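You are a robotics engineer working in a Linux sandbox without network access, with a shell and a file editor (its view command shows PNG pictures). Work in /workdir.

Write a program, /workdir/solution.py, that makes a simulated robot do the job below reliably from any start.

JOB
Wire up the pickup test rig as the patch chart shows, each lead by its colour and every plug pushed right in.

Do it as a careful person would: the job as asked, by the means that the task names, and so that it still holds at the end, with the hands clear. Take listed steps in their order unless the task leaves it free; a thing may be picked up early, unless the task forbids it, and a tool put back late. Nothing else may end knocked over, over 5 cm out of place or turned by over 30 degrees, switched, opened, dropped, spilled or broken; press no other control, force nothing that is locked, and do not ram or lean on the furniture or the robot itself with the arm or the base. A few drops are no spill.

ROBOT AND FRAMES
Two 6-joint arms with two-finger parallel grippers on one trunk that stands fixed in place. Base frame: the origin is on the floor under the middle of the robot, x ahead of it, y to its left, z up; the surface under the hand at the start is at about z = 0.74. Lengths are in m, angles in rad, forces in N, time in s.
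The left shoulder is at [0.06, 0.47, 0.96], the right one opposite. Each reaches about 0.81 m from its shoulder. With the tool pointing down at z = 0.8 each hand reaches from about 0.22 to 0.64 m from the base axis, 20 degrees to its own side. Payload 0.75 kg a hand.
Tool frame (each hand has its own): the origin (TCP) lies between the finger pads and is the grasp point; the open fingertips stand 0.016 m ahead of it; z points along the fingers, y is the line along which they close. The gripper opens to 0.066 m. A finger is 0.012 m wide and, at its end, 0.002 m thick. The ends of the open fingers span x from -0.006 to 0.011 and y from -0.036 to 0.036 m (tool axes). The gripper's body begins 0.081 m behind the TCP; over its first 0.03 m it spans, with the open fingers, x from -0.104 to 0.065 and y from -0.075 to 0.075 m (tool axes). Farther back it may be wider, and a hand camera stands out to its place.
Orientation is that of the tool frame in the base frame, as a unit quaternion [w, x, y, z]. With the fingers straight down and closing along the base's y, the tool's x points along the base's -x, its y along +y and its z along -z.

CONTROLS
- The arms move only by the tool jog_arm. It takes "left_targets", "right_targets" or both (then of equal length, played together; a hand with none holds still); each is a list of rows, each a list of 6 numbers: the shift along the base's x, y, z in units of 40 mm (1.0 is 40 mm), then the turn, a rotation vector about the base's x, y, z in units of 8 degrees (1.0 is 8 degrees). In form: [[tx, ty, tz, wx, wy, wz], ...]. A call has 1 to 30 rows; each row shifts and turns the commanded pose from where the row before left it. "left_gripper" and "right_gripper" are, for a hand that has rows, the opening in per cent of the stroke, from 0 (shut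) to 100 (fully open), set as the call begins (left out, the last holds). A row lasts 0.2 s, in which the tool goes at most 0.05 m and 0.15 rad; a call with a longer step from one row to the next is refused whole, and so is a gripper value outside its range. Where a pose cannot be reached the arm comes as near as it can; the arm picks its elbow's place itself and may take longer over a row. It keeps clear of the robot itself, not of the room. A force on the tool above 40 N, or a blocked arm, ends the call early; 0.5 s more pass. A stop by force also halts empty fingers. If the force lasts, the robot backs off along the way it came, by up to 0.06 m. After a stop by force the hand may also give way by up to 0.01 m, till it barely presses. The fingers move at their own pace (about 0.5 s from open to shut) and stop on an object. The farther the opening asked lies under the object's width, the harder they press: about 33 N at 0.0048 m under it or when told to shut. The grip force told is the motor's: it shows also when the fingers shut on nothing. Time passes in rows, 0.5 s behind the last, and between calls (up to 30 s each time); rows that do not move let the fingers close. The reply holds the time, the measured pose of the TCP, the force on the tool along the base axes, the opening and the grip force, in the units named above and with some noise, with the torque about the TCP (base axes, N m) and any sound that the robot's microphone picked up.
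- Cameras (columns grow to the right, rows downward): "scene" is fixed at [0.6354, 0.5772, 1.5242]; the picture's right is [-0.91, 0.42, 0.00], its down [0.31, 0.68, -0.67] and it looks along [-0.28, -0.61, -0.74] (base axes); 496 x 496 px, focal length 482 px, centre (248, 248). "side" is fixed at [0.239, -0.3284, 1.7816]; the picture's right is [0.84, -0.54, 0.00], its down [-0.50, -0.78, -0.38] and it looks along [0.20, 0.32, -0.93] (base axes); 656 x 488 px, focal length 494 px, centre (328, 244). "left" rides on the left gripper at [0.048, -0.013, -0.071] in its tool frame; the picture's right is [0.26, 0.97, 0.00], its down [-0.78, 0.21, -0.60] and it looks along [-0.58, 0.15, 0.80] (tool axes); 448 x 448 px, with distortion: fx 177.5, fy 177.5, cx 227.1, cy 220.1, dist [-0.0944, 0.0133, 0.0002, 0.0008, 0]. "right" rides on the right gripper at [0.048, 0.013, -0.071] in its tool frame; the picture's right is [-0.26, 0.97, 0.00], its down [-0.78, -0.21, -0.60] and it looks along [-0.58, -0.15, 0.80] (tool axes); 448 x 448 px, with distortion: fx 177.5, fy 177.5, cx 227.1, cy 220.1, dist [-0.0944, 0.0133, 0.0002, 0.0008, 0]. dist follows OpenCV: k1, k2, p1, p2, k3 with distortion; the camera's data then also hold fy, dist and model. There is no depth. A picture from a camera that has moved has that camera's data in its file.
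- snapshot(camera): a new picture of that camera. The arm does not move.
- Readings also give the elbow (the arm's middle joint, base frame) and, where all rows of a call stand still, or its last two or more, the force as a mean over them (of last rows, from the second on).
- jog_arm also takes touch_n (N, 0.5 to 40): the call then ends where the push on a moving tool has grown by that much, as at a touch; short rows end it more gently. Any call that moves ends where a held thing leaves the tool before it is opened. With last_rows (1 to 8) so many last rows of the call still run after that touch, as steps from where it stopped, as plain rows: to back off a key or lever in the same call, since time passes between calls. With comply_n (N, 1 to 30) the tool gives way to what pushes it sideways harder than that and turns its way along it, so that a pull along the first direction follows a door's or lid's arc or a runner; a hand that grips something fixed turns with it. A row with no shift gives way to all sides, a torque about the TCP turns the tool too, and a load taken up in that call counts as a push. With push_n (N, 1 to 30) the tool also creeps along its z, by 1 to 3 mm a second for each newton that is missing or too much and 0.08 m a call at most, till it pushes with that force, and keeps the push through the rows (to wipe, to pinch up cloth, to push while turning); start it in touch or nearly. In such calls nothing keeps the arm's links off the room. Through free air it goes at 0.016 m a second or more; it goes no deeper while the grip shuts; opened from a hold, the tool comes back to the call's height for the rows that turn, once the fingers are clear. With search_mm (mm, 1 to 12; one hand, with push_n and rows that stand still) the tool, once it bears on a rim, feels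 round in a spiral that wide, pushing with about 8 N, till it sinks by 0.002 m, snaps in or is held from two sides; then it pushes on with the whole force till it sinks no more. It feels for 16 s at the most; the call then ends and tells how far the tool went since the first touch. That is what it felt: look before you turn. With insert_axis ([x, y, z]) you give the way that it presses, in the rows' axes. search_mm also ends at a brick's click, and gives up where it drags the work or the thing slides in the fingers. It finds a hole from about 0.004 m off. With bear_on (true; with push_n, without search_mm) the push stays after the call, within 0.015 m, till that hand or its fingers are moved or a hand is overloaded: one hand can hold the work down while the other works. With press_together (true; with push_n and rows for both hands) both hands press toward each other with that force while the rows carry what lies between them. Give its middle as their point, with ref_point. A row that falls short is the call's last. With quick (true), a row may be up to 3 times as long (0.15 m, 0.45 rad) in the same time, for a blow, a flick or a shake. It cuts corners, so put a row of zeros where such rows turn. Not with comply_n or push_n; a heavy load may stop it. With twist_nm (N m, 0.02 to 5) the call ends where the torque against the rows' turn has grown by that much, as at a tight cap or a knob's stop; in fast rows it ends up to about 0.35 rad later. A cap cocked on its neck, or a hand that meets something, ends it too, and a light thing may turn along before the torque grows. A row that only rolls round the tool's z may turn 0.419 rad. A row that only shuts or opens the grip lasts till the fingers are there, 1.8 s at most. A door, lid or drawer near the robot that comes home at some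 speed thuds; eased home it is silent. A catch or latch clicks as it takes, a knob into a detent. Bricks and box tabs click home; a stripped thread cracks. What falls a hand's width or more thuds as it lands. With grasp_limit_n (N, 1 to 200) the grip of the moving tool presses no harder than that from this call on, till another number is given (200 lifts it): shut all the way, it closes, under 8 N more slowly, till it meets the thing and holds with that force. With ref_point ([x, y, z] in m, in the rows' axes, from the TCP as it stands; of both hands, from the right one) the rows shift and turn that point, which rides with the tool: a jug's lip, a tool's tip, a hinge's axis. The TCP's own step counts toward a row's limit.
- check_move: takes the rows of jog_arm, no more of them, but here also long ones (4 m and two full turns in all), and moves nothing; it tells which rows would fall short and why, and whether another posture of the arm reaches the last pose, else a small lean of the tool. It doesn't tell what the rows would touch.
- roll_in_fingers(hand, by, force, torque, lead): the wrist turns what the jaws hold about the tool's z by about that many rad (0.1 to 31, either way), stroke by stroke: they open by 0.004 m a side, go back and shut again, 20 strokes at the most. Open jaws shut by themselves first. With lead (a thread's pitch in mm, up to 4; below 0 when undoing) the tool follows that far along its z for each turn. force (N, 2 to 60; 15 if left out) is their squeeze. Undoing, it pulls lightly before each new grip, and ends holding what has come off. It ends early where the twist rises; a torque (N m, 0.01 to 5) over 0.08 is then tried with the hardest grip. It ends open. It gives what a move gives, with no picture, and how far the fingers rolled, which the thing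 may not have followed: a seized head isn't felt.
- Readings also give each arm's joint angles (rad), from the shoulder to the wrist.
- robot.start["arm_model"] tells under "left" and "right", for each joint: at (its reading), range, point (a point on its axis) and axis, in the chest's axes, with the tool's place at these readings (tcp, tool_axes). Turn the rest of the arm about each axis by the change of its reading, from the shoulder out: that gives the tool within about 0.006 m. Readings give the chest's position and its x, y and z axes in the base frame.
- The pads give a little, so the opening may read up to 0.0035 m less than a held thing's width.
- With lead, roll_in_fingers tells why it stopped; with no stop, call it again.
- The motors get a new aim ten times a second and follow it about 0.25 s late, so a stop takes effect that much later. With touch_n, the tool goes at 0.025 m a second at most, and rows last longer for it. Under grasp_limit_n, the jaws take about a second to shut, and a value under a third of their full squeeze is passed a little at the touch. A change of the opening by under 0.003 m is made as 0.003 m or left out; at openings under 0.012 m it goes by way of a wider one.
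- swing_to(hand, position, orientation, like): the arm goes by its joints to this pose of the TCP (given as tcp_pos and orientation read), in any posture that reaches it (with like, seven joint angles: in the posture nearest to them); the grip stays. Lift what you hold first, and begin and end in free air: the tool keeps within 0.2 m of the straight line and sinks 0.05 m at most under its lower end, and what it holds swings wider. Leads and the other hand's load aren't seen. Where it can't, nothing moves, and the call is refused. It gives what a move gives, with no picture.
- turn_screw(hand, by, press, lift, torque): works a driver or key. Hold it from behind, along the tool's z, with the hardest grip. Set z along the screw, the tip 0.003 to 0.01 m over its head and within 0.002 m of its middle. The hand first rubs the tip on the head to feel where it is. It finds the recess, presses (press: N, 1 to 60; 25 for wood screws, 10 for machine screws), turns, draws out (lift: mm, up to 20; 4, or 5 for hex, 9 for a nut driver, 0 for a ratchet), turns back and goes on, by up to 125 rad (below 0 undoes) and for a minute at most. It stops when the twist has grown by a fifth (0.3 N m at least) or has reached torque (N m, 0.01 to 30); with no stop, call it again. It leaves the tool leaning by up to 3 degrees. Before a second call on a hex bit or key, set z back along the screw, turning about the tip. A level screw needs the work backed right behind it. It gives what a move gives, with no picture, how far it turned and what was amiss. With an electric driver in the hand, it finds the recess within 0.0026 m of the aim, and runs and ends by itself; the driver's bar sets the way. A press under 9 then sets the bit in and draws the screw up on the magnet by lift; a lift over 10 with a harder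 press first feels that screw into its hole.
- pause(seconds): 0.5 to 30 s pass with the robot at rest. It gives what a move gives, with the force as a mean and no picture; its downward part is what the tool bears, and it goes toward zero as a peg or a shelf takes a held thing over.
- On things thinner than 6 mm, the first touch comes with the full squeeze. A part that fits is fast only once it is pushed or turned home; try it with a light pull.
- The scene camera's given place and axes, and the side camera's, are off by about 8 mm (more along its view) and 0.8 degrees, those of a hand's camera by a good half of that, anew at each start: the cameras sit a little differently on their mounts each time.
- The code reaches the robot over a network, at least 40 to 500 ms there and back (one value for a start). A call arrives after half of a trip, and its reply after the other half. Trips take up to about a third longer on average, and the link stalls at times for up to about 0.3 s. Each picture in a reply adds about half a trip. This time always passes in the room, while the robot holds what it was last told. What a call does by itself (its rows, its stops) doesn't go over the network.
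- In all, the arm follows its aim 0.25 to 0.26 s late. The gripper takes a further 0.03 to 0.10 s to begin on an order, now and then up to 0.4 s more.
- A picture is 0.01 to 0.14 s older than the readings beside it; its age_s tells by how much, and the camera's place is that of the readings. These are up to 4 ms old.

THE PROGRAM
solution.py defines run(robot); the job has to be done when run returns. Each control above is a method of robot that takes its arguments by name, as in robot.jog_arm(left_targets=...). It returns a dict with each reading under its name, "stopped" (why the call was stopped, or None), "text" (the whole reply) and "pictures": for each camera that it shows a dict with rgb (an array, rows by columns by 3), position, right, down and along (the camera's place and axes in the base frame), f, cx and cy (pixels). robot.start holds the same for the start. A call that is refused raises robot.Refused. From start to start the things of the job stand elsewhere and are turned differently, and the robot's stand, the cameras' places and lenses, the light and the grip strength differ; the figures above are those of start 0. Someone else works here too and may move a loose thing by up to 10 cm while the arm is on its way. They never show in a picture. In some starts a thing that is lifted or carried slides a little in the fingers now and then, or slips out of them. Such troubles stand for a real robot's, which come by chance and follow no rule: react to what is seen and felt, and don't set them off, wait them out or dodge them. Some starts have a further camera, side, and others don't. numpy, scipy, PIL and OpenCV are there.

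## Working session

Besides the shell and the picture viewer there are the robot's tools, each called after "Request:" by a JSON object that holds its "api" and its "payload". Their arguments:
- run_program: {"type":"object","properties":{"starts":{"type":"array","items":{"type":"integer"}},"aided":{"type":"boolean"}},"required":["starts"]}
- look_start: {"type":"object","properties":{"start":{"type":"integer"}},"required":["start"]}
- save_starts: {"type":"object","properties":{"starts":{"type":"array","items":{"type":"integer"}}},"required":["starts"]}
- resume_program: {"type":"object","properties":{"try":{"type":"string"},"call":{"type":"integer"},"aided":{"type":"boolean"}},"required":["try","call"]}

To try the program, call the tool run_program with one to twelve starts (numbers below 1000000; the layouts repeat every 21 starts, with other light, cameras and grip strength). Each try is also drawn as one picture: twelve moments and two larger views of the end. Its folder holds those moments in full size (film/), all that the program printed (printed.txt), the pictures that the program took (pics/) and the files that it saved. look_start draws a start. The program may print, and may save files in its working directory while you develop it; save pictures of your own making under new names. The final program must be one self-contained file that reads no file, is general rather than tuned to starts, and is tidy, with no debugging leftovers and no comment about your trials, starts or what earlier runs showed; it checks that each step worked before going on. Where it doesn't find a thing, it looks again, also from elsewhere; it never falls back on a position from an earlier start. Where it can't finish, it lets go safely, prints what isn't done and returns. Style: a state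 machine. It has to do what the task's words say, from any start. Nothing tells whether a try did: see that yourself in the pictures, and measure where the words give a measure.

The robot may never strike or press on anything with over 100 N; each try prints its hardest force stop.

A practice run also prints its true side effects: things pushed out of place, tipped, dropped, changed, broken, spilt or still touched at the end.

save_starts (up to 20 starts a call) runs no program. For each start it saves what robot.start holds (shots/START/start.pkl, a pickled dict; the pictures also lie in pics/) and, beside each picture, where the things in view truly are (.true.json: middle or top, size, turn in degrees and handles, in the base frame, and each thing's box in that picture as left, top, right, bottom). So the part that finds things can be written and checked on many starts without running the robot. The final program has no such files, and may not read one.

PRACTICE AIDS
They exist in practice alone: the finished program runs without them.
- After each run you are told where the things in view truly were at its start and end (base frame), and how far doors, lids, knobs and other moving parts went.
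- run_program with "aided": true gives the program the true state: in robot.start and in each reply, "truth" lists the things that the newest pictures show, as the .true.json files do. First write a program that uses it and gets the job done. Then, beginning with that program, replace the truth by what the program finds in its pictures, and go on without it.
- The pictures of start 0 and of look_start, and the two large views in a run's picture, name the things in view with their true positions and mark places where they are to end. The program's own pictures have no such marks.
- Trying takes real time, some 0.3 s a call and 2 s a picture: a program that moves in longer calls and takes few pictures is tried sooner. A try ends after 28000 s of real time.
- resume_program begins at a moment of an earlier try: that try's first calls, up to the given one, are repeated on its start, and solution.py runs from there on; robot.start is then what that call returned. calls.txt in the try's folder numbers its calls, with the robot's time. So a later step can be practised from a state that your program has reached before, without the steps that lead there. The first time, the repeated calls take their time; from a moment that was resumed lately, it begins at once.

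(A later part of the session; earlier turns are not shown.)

Request:
{"api": "run_program", "payload": {"starts": [3,10,16,17,18,19,20,0,1,2,5,8]}}

```text
start 3: the program ran to its end; ended at 1379 s after 662 calls; force stops 0; side effects: none; picture: runs/031_start3/film.png
truly, at the start (base frame, m): red patch lead middle [0.448, 0.299, 0.743]; red plug middle [0.389, 0.233, 0.746], turned 157.0 degrees; red plug middle [0.429, 0.219, 0.746], turned 123.0 degrees; white patch lead middle [0.306, -0.362, 0.743]; white plug middle [0.329, -0.28, 0.746], turned 61.0 degrees; white plug middle [0.364, -0.299, 0.746], turned 62.0 degrees; blue patch lead middle [0.538, 0.267, 0.747]; blue plug middle [0.487, 0.204, 0.746], turned -141.0 degrees; blue plug middle [0.512, 0.191, 0.747], turned 81.0 degrees; green patch lead middle [0.501, -0.413, 0.743]; green plug middle [0.508, -0.328, 0.746], turned 72.0 degrees; green plug middle [0.546, -0.34, 0.746], turned 72.0 degrees; yellow patch lead middle [0.551, 0.32, 0.743]; yellow plug middle [0.56, 0.234, 0.746], turned 19.0 degrees; yellow plug middle [0.597, 0.247, 0.746], turned 109.0 degrees; purple patch lead middle [0.71, -0.406, 0.743]
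truly, at the end (base frame, m): red patch lead middle [0.502, 0.091, 0.814]; red plug middle [0.467, 0.098, 0.792], turned -105.0 degrees; red plug middle [0.529, 0.074, 0.792], turned 1.0 degrees; white patch lead middle [0.48, 0.042, 0.823]; white plug middle [0.467, 0.06, 0.792], turned -97.0 degrees; white plug middle [0.529, -0.016, 0.792], turned -116.0 degrees; blue patch lead middle [0.519, -0.026, 0.842]; blue plug middle [0.529, -0.106, 0.792], turned 138.0 degrees; blue plug middle [0.467, 0.022, 0.792], turned 176.0 degrees; green patch lead middle [0.504, -0.054, 0.833]; green plug middle [0.467, -0.022, 0.792], turned -173.0 degrees; green plug middle [0.467, -0.074, 0.792], turned 87.0 degrees; yellow patch lead middle [0.504, -0.148, 0.856]; yellow plug middle [0.467, -0.118, 0.793], turned 11.0 degrees; yellow plug middle [0.467, -0.174, 0.792], turned 36.0 degrees; purple patch lead middle [0.508, -0.228, 0.813]

start 10: the program ran to its end; ended at 1749 s after 898 calls; force stops 0; side effects: none; picture: runs/031_start10/film.png
truly, at the start (base frame, m): red patch lead middle [0.439, 0.3, 0.743]; red plug middle [0.401, 0.223, 0.746], turned 78.0 degrees; red plug middle [0.44, 0.214, 0.746], turned 77.0 degrees; white patch lead middle [0.362, -0.368, 0.743]; white plug middle [0.331, -0.288, 0.746], turned 98.0 degrees; white plug middle [0.371, -0.283, 0.746], turned 98.0 degrees; blue patch lead middle [0.502, 0.285, 0.743]; blue plug middle [0.487, 0.201, 0.746], turned 94.0 degrees; blue plug middle [0.527, 0.203, 0.746], turned 94.0 degrees; green patch lead middle [0.51, -0.446, 0.743]; green plug middle [0.51, -0.36, 0.746], turned 77.0 degrees; green plug middle [0.549, -0.369, 0.746], turned 77.0 degrees;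 yellow patch lead middle [0.691, 0.281, 0.743]; yellow plug middle [0.627, 0.223, 0.746], turned 55.0 degrees; yellow plug middle [0.66, 0.2, 0.746], turned 55.0 degrees; purple patch lead middle [0.578, -0.385, 0.743]
truly, at the end (base frame, m): red patch lead middle [0.542, 0.121, 0.811]; red plug middle [0.486, 0.112, 0.792], turned -44.0 degrees; red plug middle [0.548, 0.087, 0.792], turned -7.0 degrees; white patch lead middle [0.544, 0.053, 0.827]; white plug middle [0.486, 0.073, 0.792], turned -118.0 degrees; white plug middle [0.548, -0.003, 0.792], turned 145.0 degrees; blue patch lead middle [0.509, -0.014, 0.817]; blue plug middle [0.547, -0.093, 0.792], turned -42.0 degrees; blue plug middle [0.486, 0.035, 0.792], turned 10.0 degrees; green patch lead middle [0.523, -0.028, 0.828]; green plug middle [0.486, -0.009, 0.792], turned -164.0 degrees; green plug middle [0.485, -0.061, 0.792], turned 35.0 degrees; yellow patch lead middle [0.511, -0.12, 0.843]; yellow plug middle [0.484, -0.161, 0.792], turned 47.0 degrees; yellow plug middle [0.485, -0.105, 0.792], turned -127.0 degrees; purple patch lead middle [0.532, -0.231, 0.844]

start 16: the program ran to its end; ended at 1300 s after 606 calls; force stops 0; side effects: none; picture: runs/031_start16/film.png
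truly, at the start (base frame, m): red patch lead middle [0.34, 0.289, 0.743]; red plug middle [0.355, 0.205, 0.746], turned 114.0 degrees; red plug middle [0.391, 0.221, 0.746], turned 114.0 degrees; white patch lead middle [0.438, -0.417, 0.743]; white plug middle [0.408, -0.337, 0.746], turned 97.0 degrees; white plug middle [0.447, -0.332, 0.746], turned 98.0 degrees; blue patch lead middle [0.508, 0.297, 0.743]; blue plug middle [0.498, 0.211, 0.746], turned 97.0 degrees; blue plug middle [0.538, 0.216, 0.746], turned 97.0 degrees; green patch lead middle [0.666, -0.27, 0.743]; green plug middle [0.63, -0.192, 0.746], turned 101.0 degrees; green plug middle [0.669, -0.184, 0.746], turned 102.0 degrees; yellow patch lead middle [0.635, 0.307, 0.743]; yellow plug middle [0.605, 0.226, 0.746], turned 82.0 degrees; yellow plug middle [0.644, 0.221, 0.746], turned 82.0 degrees; purple patch lead middle [0.572, -0.456, 0.743]
truly, at the end (base frame, m): red patch lead middle [0.509, 0.121, 0.835]; red plug middle [0.456, 0.097, 0.792], turned 2.0 degrees; red plug middle [0.518, 0.073, 0.792], turned 2.0 degrees; white patch lead middle [0.508, 0.035, 0.836]; white plug middle [0.456, 0.059, 0.792], turned -101.0 degrees; white plug middle [0.518, -0.017, 0.792], turned 56.0 degrees; blue patch lead middle [0.485, -0.028, 0.817]; blue plug middle [0.518, -0.107, 0.792], turned -82.0 degrees; blue plug middle [0.456, 0.021, 0.792], turned 14.0 degrees; green patch lead middle [0.483, -0.045, 0.823]; green plug middle [0.456, -0.023, 0.792], turned -141.0 degrees; green plug middle [0.456, -0.075, 0.792], turned -139.0 degrees; yellow patch lead middle [0.489, -0.138, 0.854]; yellow plug middle [0.456, -0.175, 0.792], turned -10.0 degrees; yellow plug middle [0.456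, -0.119, 0.792], turned -173.0 degrees; purple patch lead middle [0.508, -0.248, 0.823]

start 17: the program ran to its end; ended at 1527 s after 716 calls; force stops 0; side effects: none; picture: runs/031_start17/film.png
truly, at the start (base frame, m): red patch lead middle [0.425, 0.06, 0.743]; red plug middle [0.362, 0.001, 0.746], turned 57.0 degrees; red plug middle [0.396, -0.021, 0.746], turned 57.0 degrees; white patch lead middle [0.344, -0.398, 0.743]; white plug middle [0.354, -0.313, 0.746], turned 69.0 degrees; white plug middle [0.392, -0.327, 0.746], turned 70.0 degrees; blue patch lead middle [0.521, 0.227, 0.743]; blue plug middle [0.505, 0.142, 0.746], turned 94.0 degrees; blue plug middle [0.545, 0.145, 0.746], turned 93.0 degrees; green patch lead middle [0.506, -0.544, 0.743]; green plug middle [0.508, -0.459, 0.746], turned 75.0 degrees; green plug middle [0.547, -0.469, 0.746], turned 76.0 degrees; yellow patch lead middle [0.635, 0.209, 0.743]; yellow plug middle [0.602, 0.129, 0.746], turned 81.0 degrees; yellow plug middle [0.642, 0.123, 0.746], turned 80.0 degrees; purple patch lead middle [0.62, -0.497, 0.743]
truly, at the end (base frame, m): red patch lead middle [0.58, 0.034, 0.829]; red plug middle [0.524, 0.01, 0.792], turned 0.0 degrees; red plug middle [0.586, -0.016, 0.792], turned 55.0 degrees; white patch lead middle [0.567, -0.045, 0.835]; white plug middle [0.523, -0.028, 0.792], turned -109.0 degrees; white plug middle [0.583, -0.106, 0.792], turned 144.0 degrees; blue patch lead middle [0.567, -0.12, 0.84]; blue plug middle [0.581, -0.196, 0.792], turned -44.0 degrees; blue plug middle [0.522, -0.067, 0.792], turned -26.0 degrees; green patch lead middle [0.561, -0.134, 0.85]; green plug middle [0.52, -0.162, 0.792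], turned -139.0 degrees; green plug middle [0.521, -0.11, 0.792], turned -171.0 degrees; yellow patch lead middle [0.545, -0.224, 0.864]; yellow plug middle [0.518, -0.206, 0.792], turned 8.0 degrees; yellow plug middle [0.517, -0.262, 0.792], turned -50.0 degrees; purple patch lead middle [0.562, -0.294, 0.816]

start 18: the program ran to its end; ended at 1473 s after 706 calls; force stops 0; side effects: none; picture: runs/031_start18/film.png
truly, at the start (base frame, m): red patch lead middle [0.388, 0.256, 0.743]; red plug middle [0.412, 0.174, 0.746], turned 121.0 degrees; red plug middle [0.447, 0.194, 0.746], turned 120.0 degrees; white patch lead middle [0.411, -0.323, 0.743]; white plug middle [0.364, -0.252, 0.746], turned 110.0 degrees; white plug middle [0.401, -0.238, 0.746], turned 111.0 degrees; blue patch lead middle [0.524, 0.206, 0.743]; blue plug middle [0.5, 0.123, 0.746], turned 88.0 degrees; blue plug middle [0.54, 0.121, 0.746], turned 87.0 degrees; green patch lead middle [0.533, -0.499, 0.743]; green plug middle [0.497, -0.421, 0.746], turned 101.0 degrees; green plug middle [0.536, -0.413, 0.746], turned 102.0 degrees; yellow patch lead middle [0.614, 0.205, 0.743]; yellow plug middle [0.588, 0.123, 0.746], turned 86.0 degrees; yellow plug middle [0.628, 0.12, 0.746], turned 85.0 degrees; purple patch lead middle [0.651, -0.463, 0.743]
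truly, at the end (base frame, m): red patch lead middle [0.545, 0.058, 0.836]; red plug middle [0.491, 0.034, 0.792], turned 14.0 degrees; red plug middle [0.553, 0.011, 0.793], turned -13.0 degrees; white patch lead middle [0.501, -0.031, 0.821]; white plug middle [0.492, -0.004, 0.792], turned -48.0 degrees; white plug middle [0.556, -0.078, 0.793], turned 128.0 degrees; blue patch lead middle [0.539, -0.098, 0.846]; blue plug middle [0.558, -0.168, 0.792], turned -47.0 degrees; blue plug middle [0.493, -0.042, 0.792], turned -19.0 degrees; green patch lead middle [0.5, -0.082, 0.816]; green plug middle [0.494, -0.086, 0.792], turned -156.0 degrees; green plug middle [0.495, -0.138, 0.792], turned 138.0 degrees; yellow patch lead middle [0.534, -0.211, 0.842]; yellow plug middle [0.498, -0.238, 0.792], turned 2.0 degrees; yellow plug middle [0.496, -0.182, 0.792], turned 46.0 degrees; purple patch lead middle [0.533, -0.268, 0.811]

start 19: the program ran to its end; ended at 1788 s after 751 calls; force stops 0; side effects: none; picture: runs/031_start19/film.png
truly, at the start (base frame, m): red patch lead middle [0.395, 0.302, 0.743]; red plug middle [0.387, 0.216, 0.746], turned 99.0 degrees; red plug middle [0.427, 0.222, 0.746], turned 98.0 degrees; white patch lead middle [0.37, -0.42, 0.743]; white plug middle [0.347, -0.338, 0.746], turned 93.0 degrees; white plug middle [0.387, -0.336, 0.746], turned 93.0 degrees; blue patch lead middle [0.639, 0.21, 0.745]; blue plug middle [0.633, 0.127, 0.746], turned -172.0 degrees; blue plug middle [0.673, 0.131, 0.746], turned 174.0 degrees; green patch lead middle [0.539, -0.417, 0.743]; green plug middle [0.5, -0.341, 0.746], turned 103.0 degrees; green plug middle [0.539, -0.331, 0.746], turned 104.0 degrees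; yellow patch lead middle [0.564, 0.281, 0.743]; yellow plug middle [0.585, 0.197, 0.746], turned 117.0 degrees; yellow plug middle [0.62, 0.215, 0.746], turned -81.0 degrees; purple patch lead middle [0.603, -0.438, 0.743]
truly, at the end (base frame, m): red patch lead middle [0.453, 0.12, 0.82]; red plug middle [0.401, 0.093, 0.792], turned -3.0 degrees; red plug middle [0.466, 0.08, 0.792], turned 7.0 degrees; white patch lead middle [0.464, 0.051, 0.834]; white plug middle [0.408, 0.055, 0.792], turned -100.0 degrees; white plug middle [0.482, -0.009, 0.792], turned -110.0 degrees; blue patch lead middle [0.455, -0.035, 0.852]; blue plug middle [0.414, 0.018, 0.792], turned 90.0 degrees; blue plug middle [0.497, -0.097, 0.792], turned 147.0 degrees; green patch lead middle [0.429, -0.024, 0.817]; green plug middle [0.422, -0.026, 0.792], turned -156.0 degrees; green plug middle [0.431, -0.077, 0.792], turned 115.0 degrees; yellow patch lead middle [0.437, -0.14, 0.874]; yellow plug middle [0.448, -0.175, 0.793], turned -162.0 degrees; yellow plug middle [0.438, -0.12, 0.792], turned -168.0 degrees; purple patch lead middle [0.514, -0.238, 0.828]

start 20: the program ran to its end; ended at 1795 s after 804 calls; force stops 0; side effects: none; picture: runs/031_start20/film.png
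truly, at the start (base frame, m): red patch lead middle [0.363, 0.297, 0.743]; red plug middle [0.397, 0.218, 0.746], turned 128.0 degrees; red plug middle [0.429, 0.242, 0.746], turned 127.0 degrees; white patch lead middle [0.358, -0.39, 0.743]; white plug middle [0.35, -0.305, 0.746], turned 82.0 degrees; white plug middle [0.39, -0.311, 0.746], turned 83.0 degrees; blue patch lead middle [0.561, 0.275, 0.743]; blue plug middle [0.498, 0.216, 0.746], turned 113.0 degrees; blue plug middle [0.532, 0.195, 0.746], turned 83.0 degrees; green patch lead middle [0.545, -0.416, 0.743]; green plug middle [0.496, -0.342, 0.746], turned 11.0 degrees; green plug middle [0.534, -0.336, 0.746], turned 42.0 degrees; yellow patch lead middle [0.648, 0.293, 0.745]; yellow plug middle [0.62, 0.217, 0.746], turned -141.0 degrees; yellow plug middle [0.639, 0.21, 0.748], turned 92.0 degrees; purple patch lead middle [0.634, -0.44, 0.745]
truly, at the end (base frame, m): red patch lead middle [0.555, 0.121, 0.849]; red plug middle [0.501, 0.105, 0.792], turned 18.0 degrees; red plug middle [0.559, 0.072, 0.792], turned -2.0 degrees; white patch lead middle [0.546, 0.044, 0.837]; white plug middle [0.496, 0.068, 0.792], turned -118.0 degrees; white plug middle [0.545, -0.017, 0.792], turned 175.0 degrees; blue patch lead middle [0.509, -0.022, 0.818]; blue plug middle [0.531, -0.106, 0.793], turned -88.0 degrees; blue plug middle [0.49, 0.03, 0.793], turned 12.0 degrees; green patch lead middle [0.467, -0.008, 0.833]; green plug middle [0.475, -0.065, 0.792], turned 146.0 degrees; green plug middle [0.482, -0.013, 0.792], turned 34.0 degrees; yellow patch lead middle [0.484, -0.133, 0.869]; yellow plug middle [0.459, -0.163, 0.792], turned 143.0 degrees; yellow plug middle [0.468, -0.108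, 0.792], turned 134.0 degrees; purple patch lead middle [0.495, -0.237, 0.853]

start 0: the program ran to its end; ended at 1238 s after 544 calls; force stops 0; side effects: none; picture: runs/031_start0/film.png
truly, at the start (base frame, m): red patch lead middle [0.343, 0.244, 0.743]; red plug middle [0.291, 0.176, 0.746], turned 67.0 degrees; red plug middle [0.328, 0.16, 0.746], turned 66.0 degrees; white patch lead middle [0.425, -0.431, 0.743]; white plug middle [0.394, -0.352, 0.746], turned 98.0 degrees; white plug middle [0.433, -0.346, 0.746], turned 98.0 degrees; blue patch lead middle [0.405, 0.277, 0.743]; blue plug middle [0.372, 0.197, 0.746], turned 82.0 degrees; blue plug middle [0.412, 0.191, 0.746], turned 81.0 degrees; green patch lead middle [0.535, -0.442, 0.743]; green plug middle [0.503, -0.363, 0.746], turned 98.0 degrees; green plug middle [0.543, -0.356, 0.746], turned 99.0 degrees; yellow patch lead middle [0.567, 0.285, 0.743]; yellow plug middle [0.56, 0.2, 0.746], turned 99.0 degrees; yellow plug middle [0.6, 0.206, 0.746], turned 98.0 degrees; purple patch lead middle [0.674, -0.419, 0.743]
truly, at the end (base frame, m): red patch lead middle [0.475, 0.124, 0.834]; red plug middle [0.425, 0.092, 0.792], turned 13.0 degrees; red plug middle [0.49, 0.079, 0.792], turned 12.0 degrees; white patch lead middle [0.49, 0.049, 0.831]; white plug middle [0.432, 0.054, 0.793], turned -95.0 degrees; white plug middle [0.506, -0.009, 0.792], turned -99.0 degrees; blue patch lead middle [0.471, -0.026, 0.819]; blue plug middle [0.523, -0.098, 0.792], turned -38.0 degrees; blue plug middle [0.439, 0.017, 0.792], turned 12.0 degrees; green patch lead middle [0.48, -0.072, 0.841]; green plug middle [0.447, -0.027, 0.792], turned -116.0 degrees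; green plug middle [0.456, -0.077, 0.792], turned -176.0 degrees; yellow patch lead middle [0.492, -0.117, 0.826]; yellow plug middle [0.474, -0.176, 0.792], turned 85.0 degrees; yellow plug middle [0.464, -0.121, 0.792], turned -171.0 degrees; purple patch lead middle [0.523, -0.223, 0.812]

start 1: the program ran to its end; ended at 1346 s after 650 calls; force stops 0; side effects: none; picture: runs/031_start1/film.png
truly, at the start (base frame, m): red patch lead middle [0.421, 0.286, 0.743]; red plug middle [0.423, 0.2, 0.746], turned 106.0 degrees; red plug middle [0.461, 0.211, 0.746], turned 105.0 degrees; white patch lead middle [0.354, -0.271, 0.743]; white plug middle [0.301, -0.205, 0.746], turned 116.0 degrees; white plug middle [0.337, -0.188, 0.746], turned 116.0 degrees; blue patch lead middle [0.515, 0.325, 0.743]; blue plug middle [0.496, 0.241, 0.746], turned 92.0 degrees; blue plug middle [0.536, 0.241, 0.746], turned 91.0 degrees; green patch lead middle [0.482, -0.402, 0.743]; green plug middle [0.489, -0.316, 0.746], turned 72.0 degrees; green plug middle [0.527, -0.329, 0.746], turned 73.0 degrees; yellow patch lead middle [0.643, 0.283, 0.743]; yellow plug middle [0.584, 0.22, 0.746], turned 60.0 degrees; yellow plug middle [0.619, 0.201, 0.746], turned 60.0 degrees; purple patch lead middle [0.664, -0.421, 0.743]
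truly, at the end (base frame, m): red patch lead middle [0.558, 0.114, 0.823]; red plug middle [0.5, 0.099, 0.792], turned -21.0 degrees; red plug middle [0.56, 0.07, 0.792], turned -6.0 degrees; white patch lead middle [0.514, 0.022, 0.84]; white plug middle [0.497, 0.061, 0.792], turned 139.0 degrees; white plug middle [0.553, -0.019, 0.792], turned 80.0 degrees; blue patch lead middle [0.509, -0.042, 0.81]; blue plug middle [0.545, -0.109, 0.792], turned 123.0 degrees; blue plug middle [0.494, 0.023, 0.792], turned 10.0 degrees; green patch lead middle [0.51, -0.054, 0.867]; green plug middle [0.49, -0.02, 0.792], turned -172.0 degrees; green plug middle [0.486, -0.072, 0.792], turned 49.0 degrees; yellow patch lead middle [0.502, -0.152, 0.864]; yellow plug middle [0.478, -0.172, 0.792], turned -34.0 degrees; yellow plug middle [0.482, -0.116, 0.792], turned 45.0 degrees; purple patch lead middle [0.528, -0.187, 0.817]

start 2: the program ran to its end; ended at 1384 s after 697 calls; force stops 0; side effects: none; picture: runs/031_start2/film.png
truly, at the start (base frame, m): red patch lead middle [0.452, 0.317, 0.743]; red plug middle [0.445, 0.232, 0.746], turned 100.0 degrees; red plug middle [0.485, 0.238, 0.746], turned 99.0 degrees; white patch lead middle [0.421, -0.42, 0.743]; white plug middle [0.402, -0.337, 0.746], turned 89.0 degrees; white plug middle [0.442, -0.338, 0.746], turned 89.0 degrees; blue patch lead middle [0.541, 0.275, 0.743]; blue plug middle [0.555, 0.19, 0.746], turned 113.0 degrees; blue plug middle [0.592, 0.206, 0.746], turned 113.0 degrees; green patch lead middle [0.577, -0.419, 0.744]; green plug middle [0.544, -0.344, 0.746], turned -169.0 degrees; green plug middle [0.561, -0.336, 0.746], turned -159.0 degrees;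 yellow patch lead middle [0.681, 0.306, 0.743]; yellow plug middle [0.65, 0.226, 0.746], turned 82.0 degrees; yellow plug middle [0.689, 0.22, 0.746], turned 81.0 degrees; purple patch lead middle [0.621, -0.435, 0.743]
truly, at the end (base frame, m): red patch lead middle [0.514, 0.116, 0.817]; red plug middle [0.464, 0.088, 0.793], turned -27.0 degrees; red plug middle [0.53, 0.078, 0.792], turned 12.0 degrees; white patch lead middle [0.52, 0.045, 0.834]; white plug middle [0.473, 0.051, 0.792], turned -100.0 degrees; white plug middle [0.55, -0.009, 0.792], turned 156.0 degrees; blue patch lead middle [0.515, -0.025, 0.822]; blue plug middle [0.57, -0.097, 0.792], turned -35.0 degrees; blue plug middle [0.481, 0.014, 0.792], turned 8.0 degrees; green patch lead middle [0.519, -0.031, 0.853]; green plug middle [0.491, -0.029, 0.792], turned -103.0 degrees; green plug middle [0.503, -0.08, 0.792], turned -55.0 degrees; yellow patch lead middle [0.505, -0.145, 0.822]; yellow plug middle [0.512, -0.123, 0.792], turned -164.0 degrees; yellow plug middle [0.525, -0.177, 0.792], turned 156.0 degrees; purple patch lead middle [0.587, -0.24, 0.849]

start 5: the program ran to its end; ended at 1344 s after 589 calls; force stops 0; side effects: none; picture: runs/031_start5/film.png
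truly, at the start (base frame, m): red patch lead middle [0.319, 0.24, 0.743]; red plug middle [0.34, 0.156, 0.746], turned 118.0 degrees; red plug middle [0.375, 0.175, 0.746], turned 117.0 degrees; white patch lead middle [0.335, -0.333, 0.743]; white plug middle [0.309, -0.252, 0.746], turned 94.0 degrees; white plug middle [0.349, -0.249, 0.746], turned 95.0 degrees; blue patch lead middle [0.509, 0.272, 0.743]; blue plug middle [0.491, 0.188, 0.746], turned 92.0 degrees; blue plug middle [0.531, 0.189, 0.746], turned 92.0 degrees; green patch lead middle [0.493, -0.447, 0.743]; green plug middle [0.508, -0.363, 0.746], turned 67.0 degrees; green plug middle [0.545, -0.379, 0.746], turned 67.0 degrees; yellow patch lead middle [0.622, 0.244, 0.743]; yellow plug middle [0.589, 0.165, 0.746], turned 80.0 degrees; yellow plug middle [0.628, 0.158, 0.746], turned 80.0 degrees; purple patch lead middle [0.584, -0.432, 0.743]
truly, at the end (base frame, m): red patch lead middle [0.523, 0.08, 0.836]; red plug middle [0.467, 0.061, 0.792], turned 0.0 degrees; red plug middle [0.527, 0.033, 0.792], turned -2.0 degrees; white patch lead middle [0.516, -0.005, 0.851]; white plug middle [0.522, -0.057, 0.792], turned -31.0 degrees; white plug middle [0.465, 0.023, 0.792], turned -38.0 degrees; blue patch lead middle [0.484, -0.065, 0.819]; blue plug middle [0.517, -0.146, 0.792], turned -43.0 degrees; blue plug middle [0.463, -0.015, 0.792], turned 3.0 degrees; green patch lead middle [0.475, -0.093, 0.868]; green plug middle [0.46, -0.059, 0.792], turned -170.0 degrees; green plug middle [0.457, -0.111, 0.792], turned 4.0 degrees; yellow patch lead middle [0.491, -0.184, 0.833]; yellow plug middle [0.452, -0.211, 0.792], turned -13.0 degrees; yellow plug middle [0.455, -0.155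, 0.792], turned 138.0 degrees; purple patch lead middle [0.5, -0.288, 0.831]

start 8: the program ran to its end; ended at 1131 s after 548 calls; force stops 0; side effects: none; picture: runs/031_start8/film.png
truly, at the start (base frame, m): red patch lead middle [0.423, 0.331, 0.743]; red plug middle [0.405, 0.247, 0.746], turned 92.0 degrees; red plug middle [0.445, 0.248, 0.746], turned 92.0 degrees; white patch lead middle [0.348, -0.408, 0.743]; white plug middle [0.353, -0.323, 0.746], turned 74.0 degrees; white plug middle [0.391, -0.334, 0.746], turned 74.0 degrees; blue patch lead middle [0.534, 0.315, 0.743]; blue plug middle [0.49, 0.241, 0.746], turned 73.0 degrees; blue plug middle [0.528, 0.229, 0.746], turned 72.0 degrees; green patch lead middle [0.51, -0.434, 0.743]; green plug middle [0.494, -0.35, 0.746], turned 87.0 degrees; green plug middle [0.534, -0.352, 0.746], turned 87.0 degrees; yellow patch lead middle [0.634, 0.303, 0.743]; yellow plug middle [0.589, 0.23, 0.746], turned 71.0 degrees; yellow plug middle [0.627, 0.217, 0.746], turned 71.0 degrees; purple patch lead middle [0.642, -0.38, 0.743]
truly, at the end (base frame, m): red patch lead middle [0.541, 0.123, 0.824]; red plug middle [0.482, 0.114, 0.792], turned -29.0 degrees; red plug middle [0.538, 0.078, 0.792], turned -5.0 degrees; white patch lead middle [0.528, 0.046, 0.829]; white plug middle [0.475, 0.077, 0.792], turned -150.0 degrees; white plug middle [0.52, -0.01, 0.792], turned 176.0 degrees; blue patch lead middle [0.49, -0.014, 0.816]; blue plug middle [0.501, -0.098, 0.793], turned -94.0 degrees; blue plug middle [0.467, 0.039, 0.792], turned 16.0 degrees; green patch lead middle [0.476, -0.029, 0.817]; green plug middle [0.458, -0.003, 0.792], turned -167.0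 degrees; green plug middle [0.447, -0.054, 0.792], turned 54.0 degrees; yellow patch lead middle [0.46, -0.145, 0.819]; yellow plug middle [0.427, -0.152, 0.792], turned -54.0 degrees; yellow plug middle [0.438, -0.098, 0.792], turned 168.0 degrees; purple patch lead middle [0.458, -0.224, 0.811]
```

```bash
cd /workdir; python3 sm.py 031; cat runs/031_start*/printed.txt; grep -h PLAY runs/031_start*/log.txt | awk '{printf "%s/%s ",$3,$4}'; echo; grep SIDESTEP runs/031_start*/log.txt | cut -c10-70; grep "== pinch" runs/031_start*/log.txt | cut -c10-70
```

```text
## 031_start0 1233.2 sn NECK; sn S1; sn S2; st sn MIDDLE; sn S3; st sn BRIDGE; sn VIN; sn SOUT; lay sn METER; sn TOUT; lay sn TIN; st sn VOUT;
## 031_start1 1342.1 sn NECK; sn S1; 185!the plug has turned in the fin lay 187!a pose was out of reach lay sn S2; sn MIDDLE; 282:REFLY sn S3; lay sn BRIDGE; x5 st sn SOUT; sn VIN; lay sn METER; 531!LEFT sn TOUT; lay sn TIN; sn VOUT;
## 031_start2 1380.2 sn NECK; st sn S1; sn gap1.5 st S2; 190!notthere sn MIDDLE; sn S3; sn BRIDGE; sn SOUT; x3 sn VIN; sn METER; sn TOUT; lay 455!notthere lay 481!notthere 496!missed 504!notthere 517!missed 531!missed 543!notthere 575!missed 584!notthere st 633!the plug is not in its socket sn TIN; sn VOUT;
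## 031_start3 1374.8 63:REFLY sn NECK; sn S1; st sn gap1.3 S2; 237!the plug has turned in the fin lay 254!missed sn MIDDLE; sn S3; 359!LEFT st sn BRIDGE; st sn SOUT; sn VIN; lay sn METER; sn TOUT; lay st sn VOUT; sn TIN;
## 031_start5 1338.9 sn NECK; sn S1; x9 168!the plug has toppled sn S2; sn MIDDLE; sn S3; st sn BRIDGE; x3 sn SOUT; st sn VIN; sn METER; 471!LEFT 474!the plug has toppled sn TOUT; lay sn TIN; x3 sn VOUT;
## 031_start8 1127.5 st sn NECK; sn S1; st sn gap1.5 S2; sn MIDDLE; sn S3; x3 sn BRIDGE; st sn SOUT; st sn VIN; sn METER; sn TOUT; sn TIN; sn VOUT;
## 031_start10 1742.2 x3 st sn NECK; x5 st sn S1; 186!missed sn gap1.3 S2; 259!LEFT 262!the plug has toppled 282!notfound 300!notfound 316!notfound 332!notfound x3 sn S3; st sn BRIDGE; sn SOUT; 490!LEFT 493!the plug has toppled sn VIN; 555!the plug has turned in the fin lay sn METER; x7 st 672!the plug is not in its socket x3 st sn TOUT; lay 767:REFLY sn TIN; 815!LEFT 818!the plug has toppled sn VOUT; 855!noway 871:RIG 875!notfound sn MIDDLE;
## 031_start16 1294.8 x3 sn NECK; st sn S1; st st sn S2; sn MIDDLE; x5 sn S3; x5 sn BRIDGE; 346!noway lay sn VIN; sn SOUT; sn METER; st sn TOUT; lay 553:REFLY sn TIN; sn VOUT;
## 031_start17 1522.7 88!LEFT 91!the plug has toppled st sn S1; st sn NECK; 204!noway 210!noway x5 sn gap2.0 S2; x4 sn MIDDLE; sn S3; st sn BRIDGE; lay sn SOUT; st sn VIN; sn METER; 559!LEFT st sn TOUT; lay 636:RIG sn VOUT; 665:RIG st sn TIN;
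## 031_start18 1468.5 x3 sn NECK; sn S1; 151!LEFT 154!the plug has toppled 223!nohole lay st sn gap1.7 S2; 299!notthere lay 344!LEFT sn MIDDLE; sn S3; x3 st sn BRIDGE; x3 sn SOUT; sn VIN; 543:REFLY 548:REFLY sn METER; sn TOUT; lay sn TIN; st sn VOUT;
## 031_start19 1782.5 x5 sn NECK; sn S1; sn gap2.3 st st S2; sn MIDDLE; lay sn S3; st sn BRIDGE; 345:REFLY 350:REFLY st sn SOUT; st sn VIN; st sn METER; 497:RIG 525!LEFT 528!the plug has toppled sn TOUT; lay 607!LEFT sn TIN; 681!nohole lay st st sn VOUT;
## 031_start20 1789.8 sn NECK; sn S1; st sn S2; sn MIDDLE; sn S3; x3 st sn BRIDGE; 310:REFLY 328!LEFT 331!the plug has toppled 350:REFLY 355:REFLY 406!nohole lay lay sn VIN; 481!missed 493!notthere 510!missed 528!missed 552!notfound st sn METER; sn TOUT; lay sn TIN; sn VOUT; lay x6 sn SOUT;
0.8/9.0 1.2/11.1 0.3/10.8 1.1/15.2 0.1/11.4 0.2/10.4 8.2/18.6 0.8/13.3 10.2/16.6 1.8/14.3 0.5/9.4 10.9/20.8 0.2/11.2 0.2/12.0 0.5/11.1 10.0/23.8 -0.2/11.3 -0.1/11.6 0.4/10.1 0.5/9.7 0.6/13.1 0.8/8.4 7.3/19.1 -0.1/10.8 0.4/7.5 0.7/12.6 0.5/8.6 0.8/13.7 0.3/10.2 0.7/15.1 7.2/20.3 0.6/10.5 0.5/12.8 0.8/9.8 0.1/19.3 0.5/12.7 9.1/18.8 0.7/16.1 -0.1/19.3 4.1/17.7 0.6/16.3 0.5/13.6 10.7/17.1 0.9/11.2 0.5/10.3 8.9/18.0 0.5/13.5 0.7/15.1 1.2/12.8 0.6/10.4 
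start19/log.txt:[586] SIDESTEP 0.024907494535961305 0
start10/log.txt:[733] == pinch yellow TONE IN left t 1420.4 r
start16/log.txt:[352] == pinch green SWITCH OUT right t 755.0
start17/log.txt:[612] == pinch yellow TONE IN left t 1294.8 r
start2/log.txt:[432] == pinch yellow TONE IN left t 856.8 rea
```

```bash
cd /workdir; wc -l src/*.py; cat mk.sh; cat src/a_base.py
```

```text
   137 src/a_base.py
   152 src/b_panel.py
   394 src/c_arm.py
   149 src/d_room.py
    70 src/dev.py
   311 src/e_leads.py
    52 src/f_chart.py
   297 src/g_plans.py
   632 src/h_job.py
  2194 total
#!/bin/bash
cd /workdir; cat src/[a-z]_*.py src/dev.py $1 > solution.py
"""Wires up the pickup test rig as its patch chart shows."""
from collections import Counter
from copy import deepcopy
from functools import lru_cache
from itertools import combinations, islice, product

import cv2
import numpy as np
from scipy.ndimage import map_coordinates
from scipy.optimize import least_squares
from scipy.spatial.transform import Rotation

# ---------------------------------------------------------------- geometry

UP = np.array([0.0, 0.0, 1.0])
rad = np.radians
norm = np.linalg.norm


def rot(vector):
    return cv2.Rodrigues(np.asarray(vector, float))[0]


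def rotvec(matrix):
    return Rotation.from_matrix(matrix).as_rotvec()


def rot_y(angle):
    c, s = np.cos(angle), np.sin(angle)
    return np.array([[c, 0, s], [0, 1, 0], [-s, 0, c]])


def rot_z(angle):
    c, s = np.cos(angle), np.sin(angle)
    return np.array([[c, -s, 0], [s, c, 0], [0, 0, 1]])


def unit(vector):
    return vector / (norm(vector, axis=-1, keepdims=True) + 1e-12)


def wrap(angle):
    return (angle + np.pi) % (2 * np.pi) - np.pi


def heading(yaw):
    return np.array([np.cos(yaw), np.sin(yaw), 0.0])


def leaning(yaw, tilt):
    """Tool axes with the fingers tilted from straight down toward yaw, the camera underneath."""
    return rot_z(yaw) @ rot_y(-tilt) @ np.diag([-1.0, 1.0, -1.0])


def plane_grid(x0, x1, y0, y1, z, step):
    """Points of a level plane, laid out as seen from above with x up and y to the left."""
    xs, ys = np.arange(x1, x0 - step / 2, -step), np.arange(y1, y0 - step / 2, -step)
    return np.stack(np.broadcast_arrays(xs[:, None], ys[None, :], z), -1)


class Camera:
    """A picture with its lens and its place."""

    lenses = {}

    def __init__(self, picture, place=None, axes=None):
        self.picture, self.rgb = picture, picture["rgb"]
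        self.place = np.array(picture["position"], float) if place is None else place
        if axes is None:
            u, _, v = np.linalg.svd(np.array([picture["right"], picture["down"], picture["along"]], float).T)
            axes = u @ v
        self.axes = axes
        self.focal = np.array([picture["f"], picture.get("fy", picture["f"])])
        self.centre = np.array([picture["cx"], picture["cy"]]) - 0.5
        self.dist = np.array(picture.get("dist", np.zeros(5)), float)
        self.size = np.array(self.rgb.shape[1::-1])

    def moved(self, change):
        return Camera(self.picture, self.place + change[:3], rot(change[3:]) @ self.axes)

    def in_frame(self, origin, axes):
        return Camera(self.picture, (self.place - origin) @ axes, axes.T @ self.axes)

    def distort(self, x, y):
        k1, k2, p1, p2, k3 = self.dist
        r = x * x + y * y
        gain = 1 + r * (k1 + r * (k2 + r * k3))
        return x * gain + 2 * p1 * x * y + p2 * (r + 2 * x * x), y * gain + p1 * (r + 2 * y * y) + 2 * p2 * x * y

    def project(self, points):
        local = (np.asarray(points) - self.place) @ self.axes
        depth = np.maximum(local[..., 2], 1e-4)
        x, y = self.distort(np.clip(local[..., 0] / depth, -4, 4), np.clip(local[..., 1] / depth, -4, 4))
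        return np.stack([x, y], -1) * self.focal + self.centre

    def undistort(self, pixels):
        goal = (np.asarray(pixels, float) - self.centre) / self.focal
        x, y = goal[..., 0], goal[..., 1]
        for _ in range(20):
            a, b = self.distort(x, y)
            x, y = x + goal[..., 0] - a, y + goal[..., 1] - b
        return np.stack([x, y, np.ones_like(x)], -1)

    def all_rays(self):
        lens = (*self.focal, *self.centre, *self.dist, *self.size)
        if lens not in self.lenses:
            self.lenses[lens] = unit(self.undistort(np.stack(np.meshgrid(*map(np.arange, self.size)), -1)))
        return self.lenses[lens] @ self.axes.T

    def on_level_rays(self, rays, z):
        return self.place + rays * ((z - self.place[2]) / np.minimum(rays[..., 2], -1e-3))[..., None]

    def on_level(self, pixels, z):
        return self.on_level_rays(unit(self.undistort(pixels)) @ self.axes.T, z)

    def sees(self, points, border=3):
        pixels = self.project(points)
        ahead = (np.asarray(points) - self.place) @ self.axes[:, 2] > 0.015
        return ahead & ((pixels > border) & (pixels < self.size - border - 1)).all(-1)

    def sample(self, points, image=None):
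        pixels = self.project(points).astype(np.float32)
        return cv2.remap(self.rgb if image is None else image, pixels[..., 0], pixels[..., 1], cv2.INTER_LINEAR)


def robust_fit(residuals, start, prior, spread, scales):
    """Gauss-Newton with outlier weights; returns the parameters, their residuals and information."""
    x, stiffness = np.array(start, float), np.diag(1 / np.asarray(spread, float) ** 2)
    for scale in scales:
        r = residuals(x)
        jacobian = np.stack([(residuals(x + e) - r) / 1e-5 for e in np.eye(len(x)) * 1e-5], -1)
        weights = 1 / (scale * (1 + (r / scale) ** 2)) ** 2
        information = jacobian.T @ (jacobian * weights[:, None]) + stiffness
        x -= np.linalg.solve(information, jacobian.T @ (weights * r) + stiffness @ (x - prior))
    return x, residuals(x), information
```

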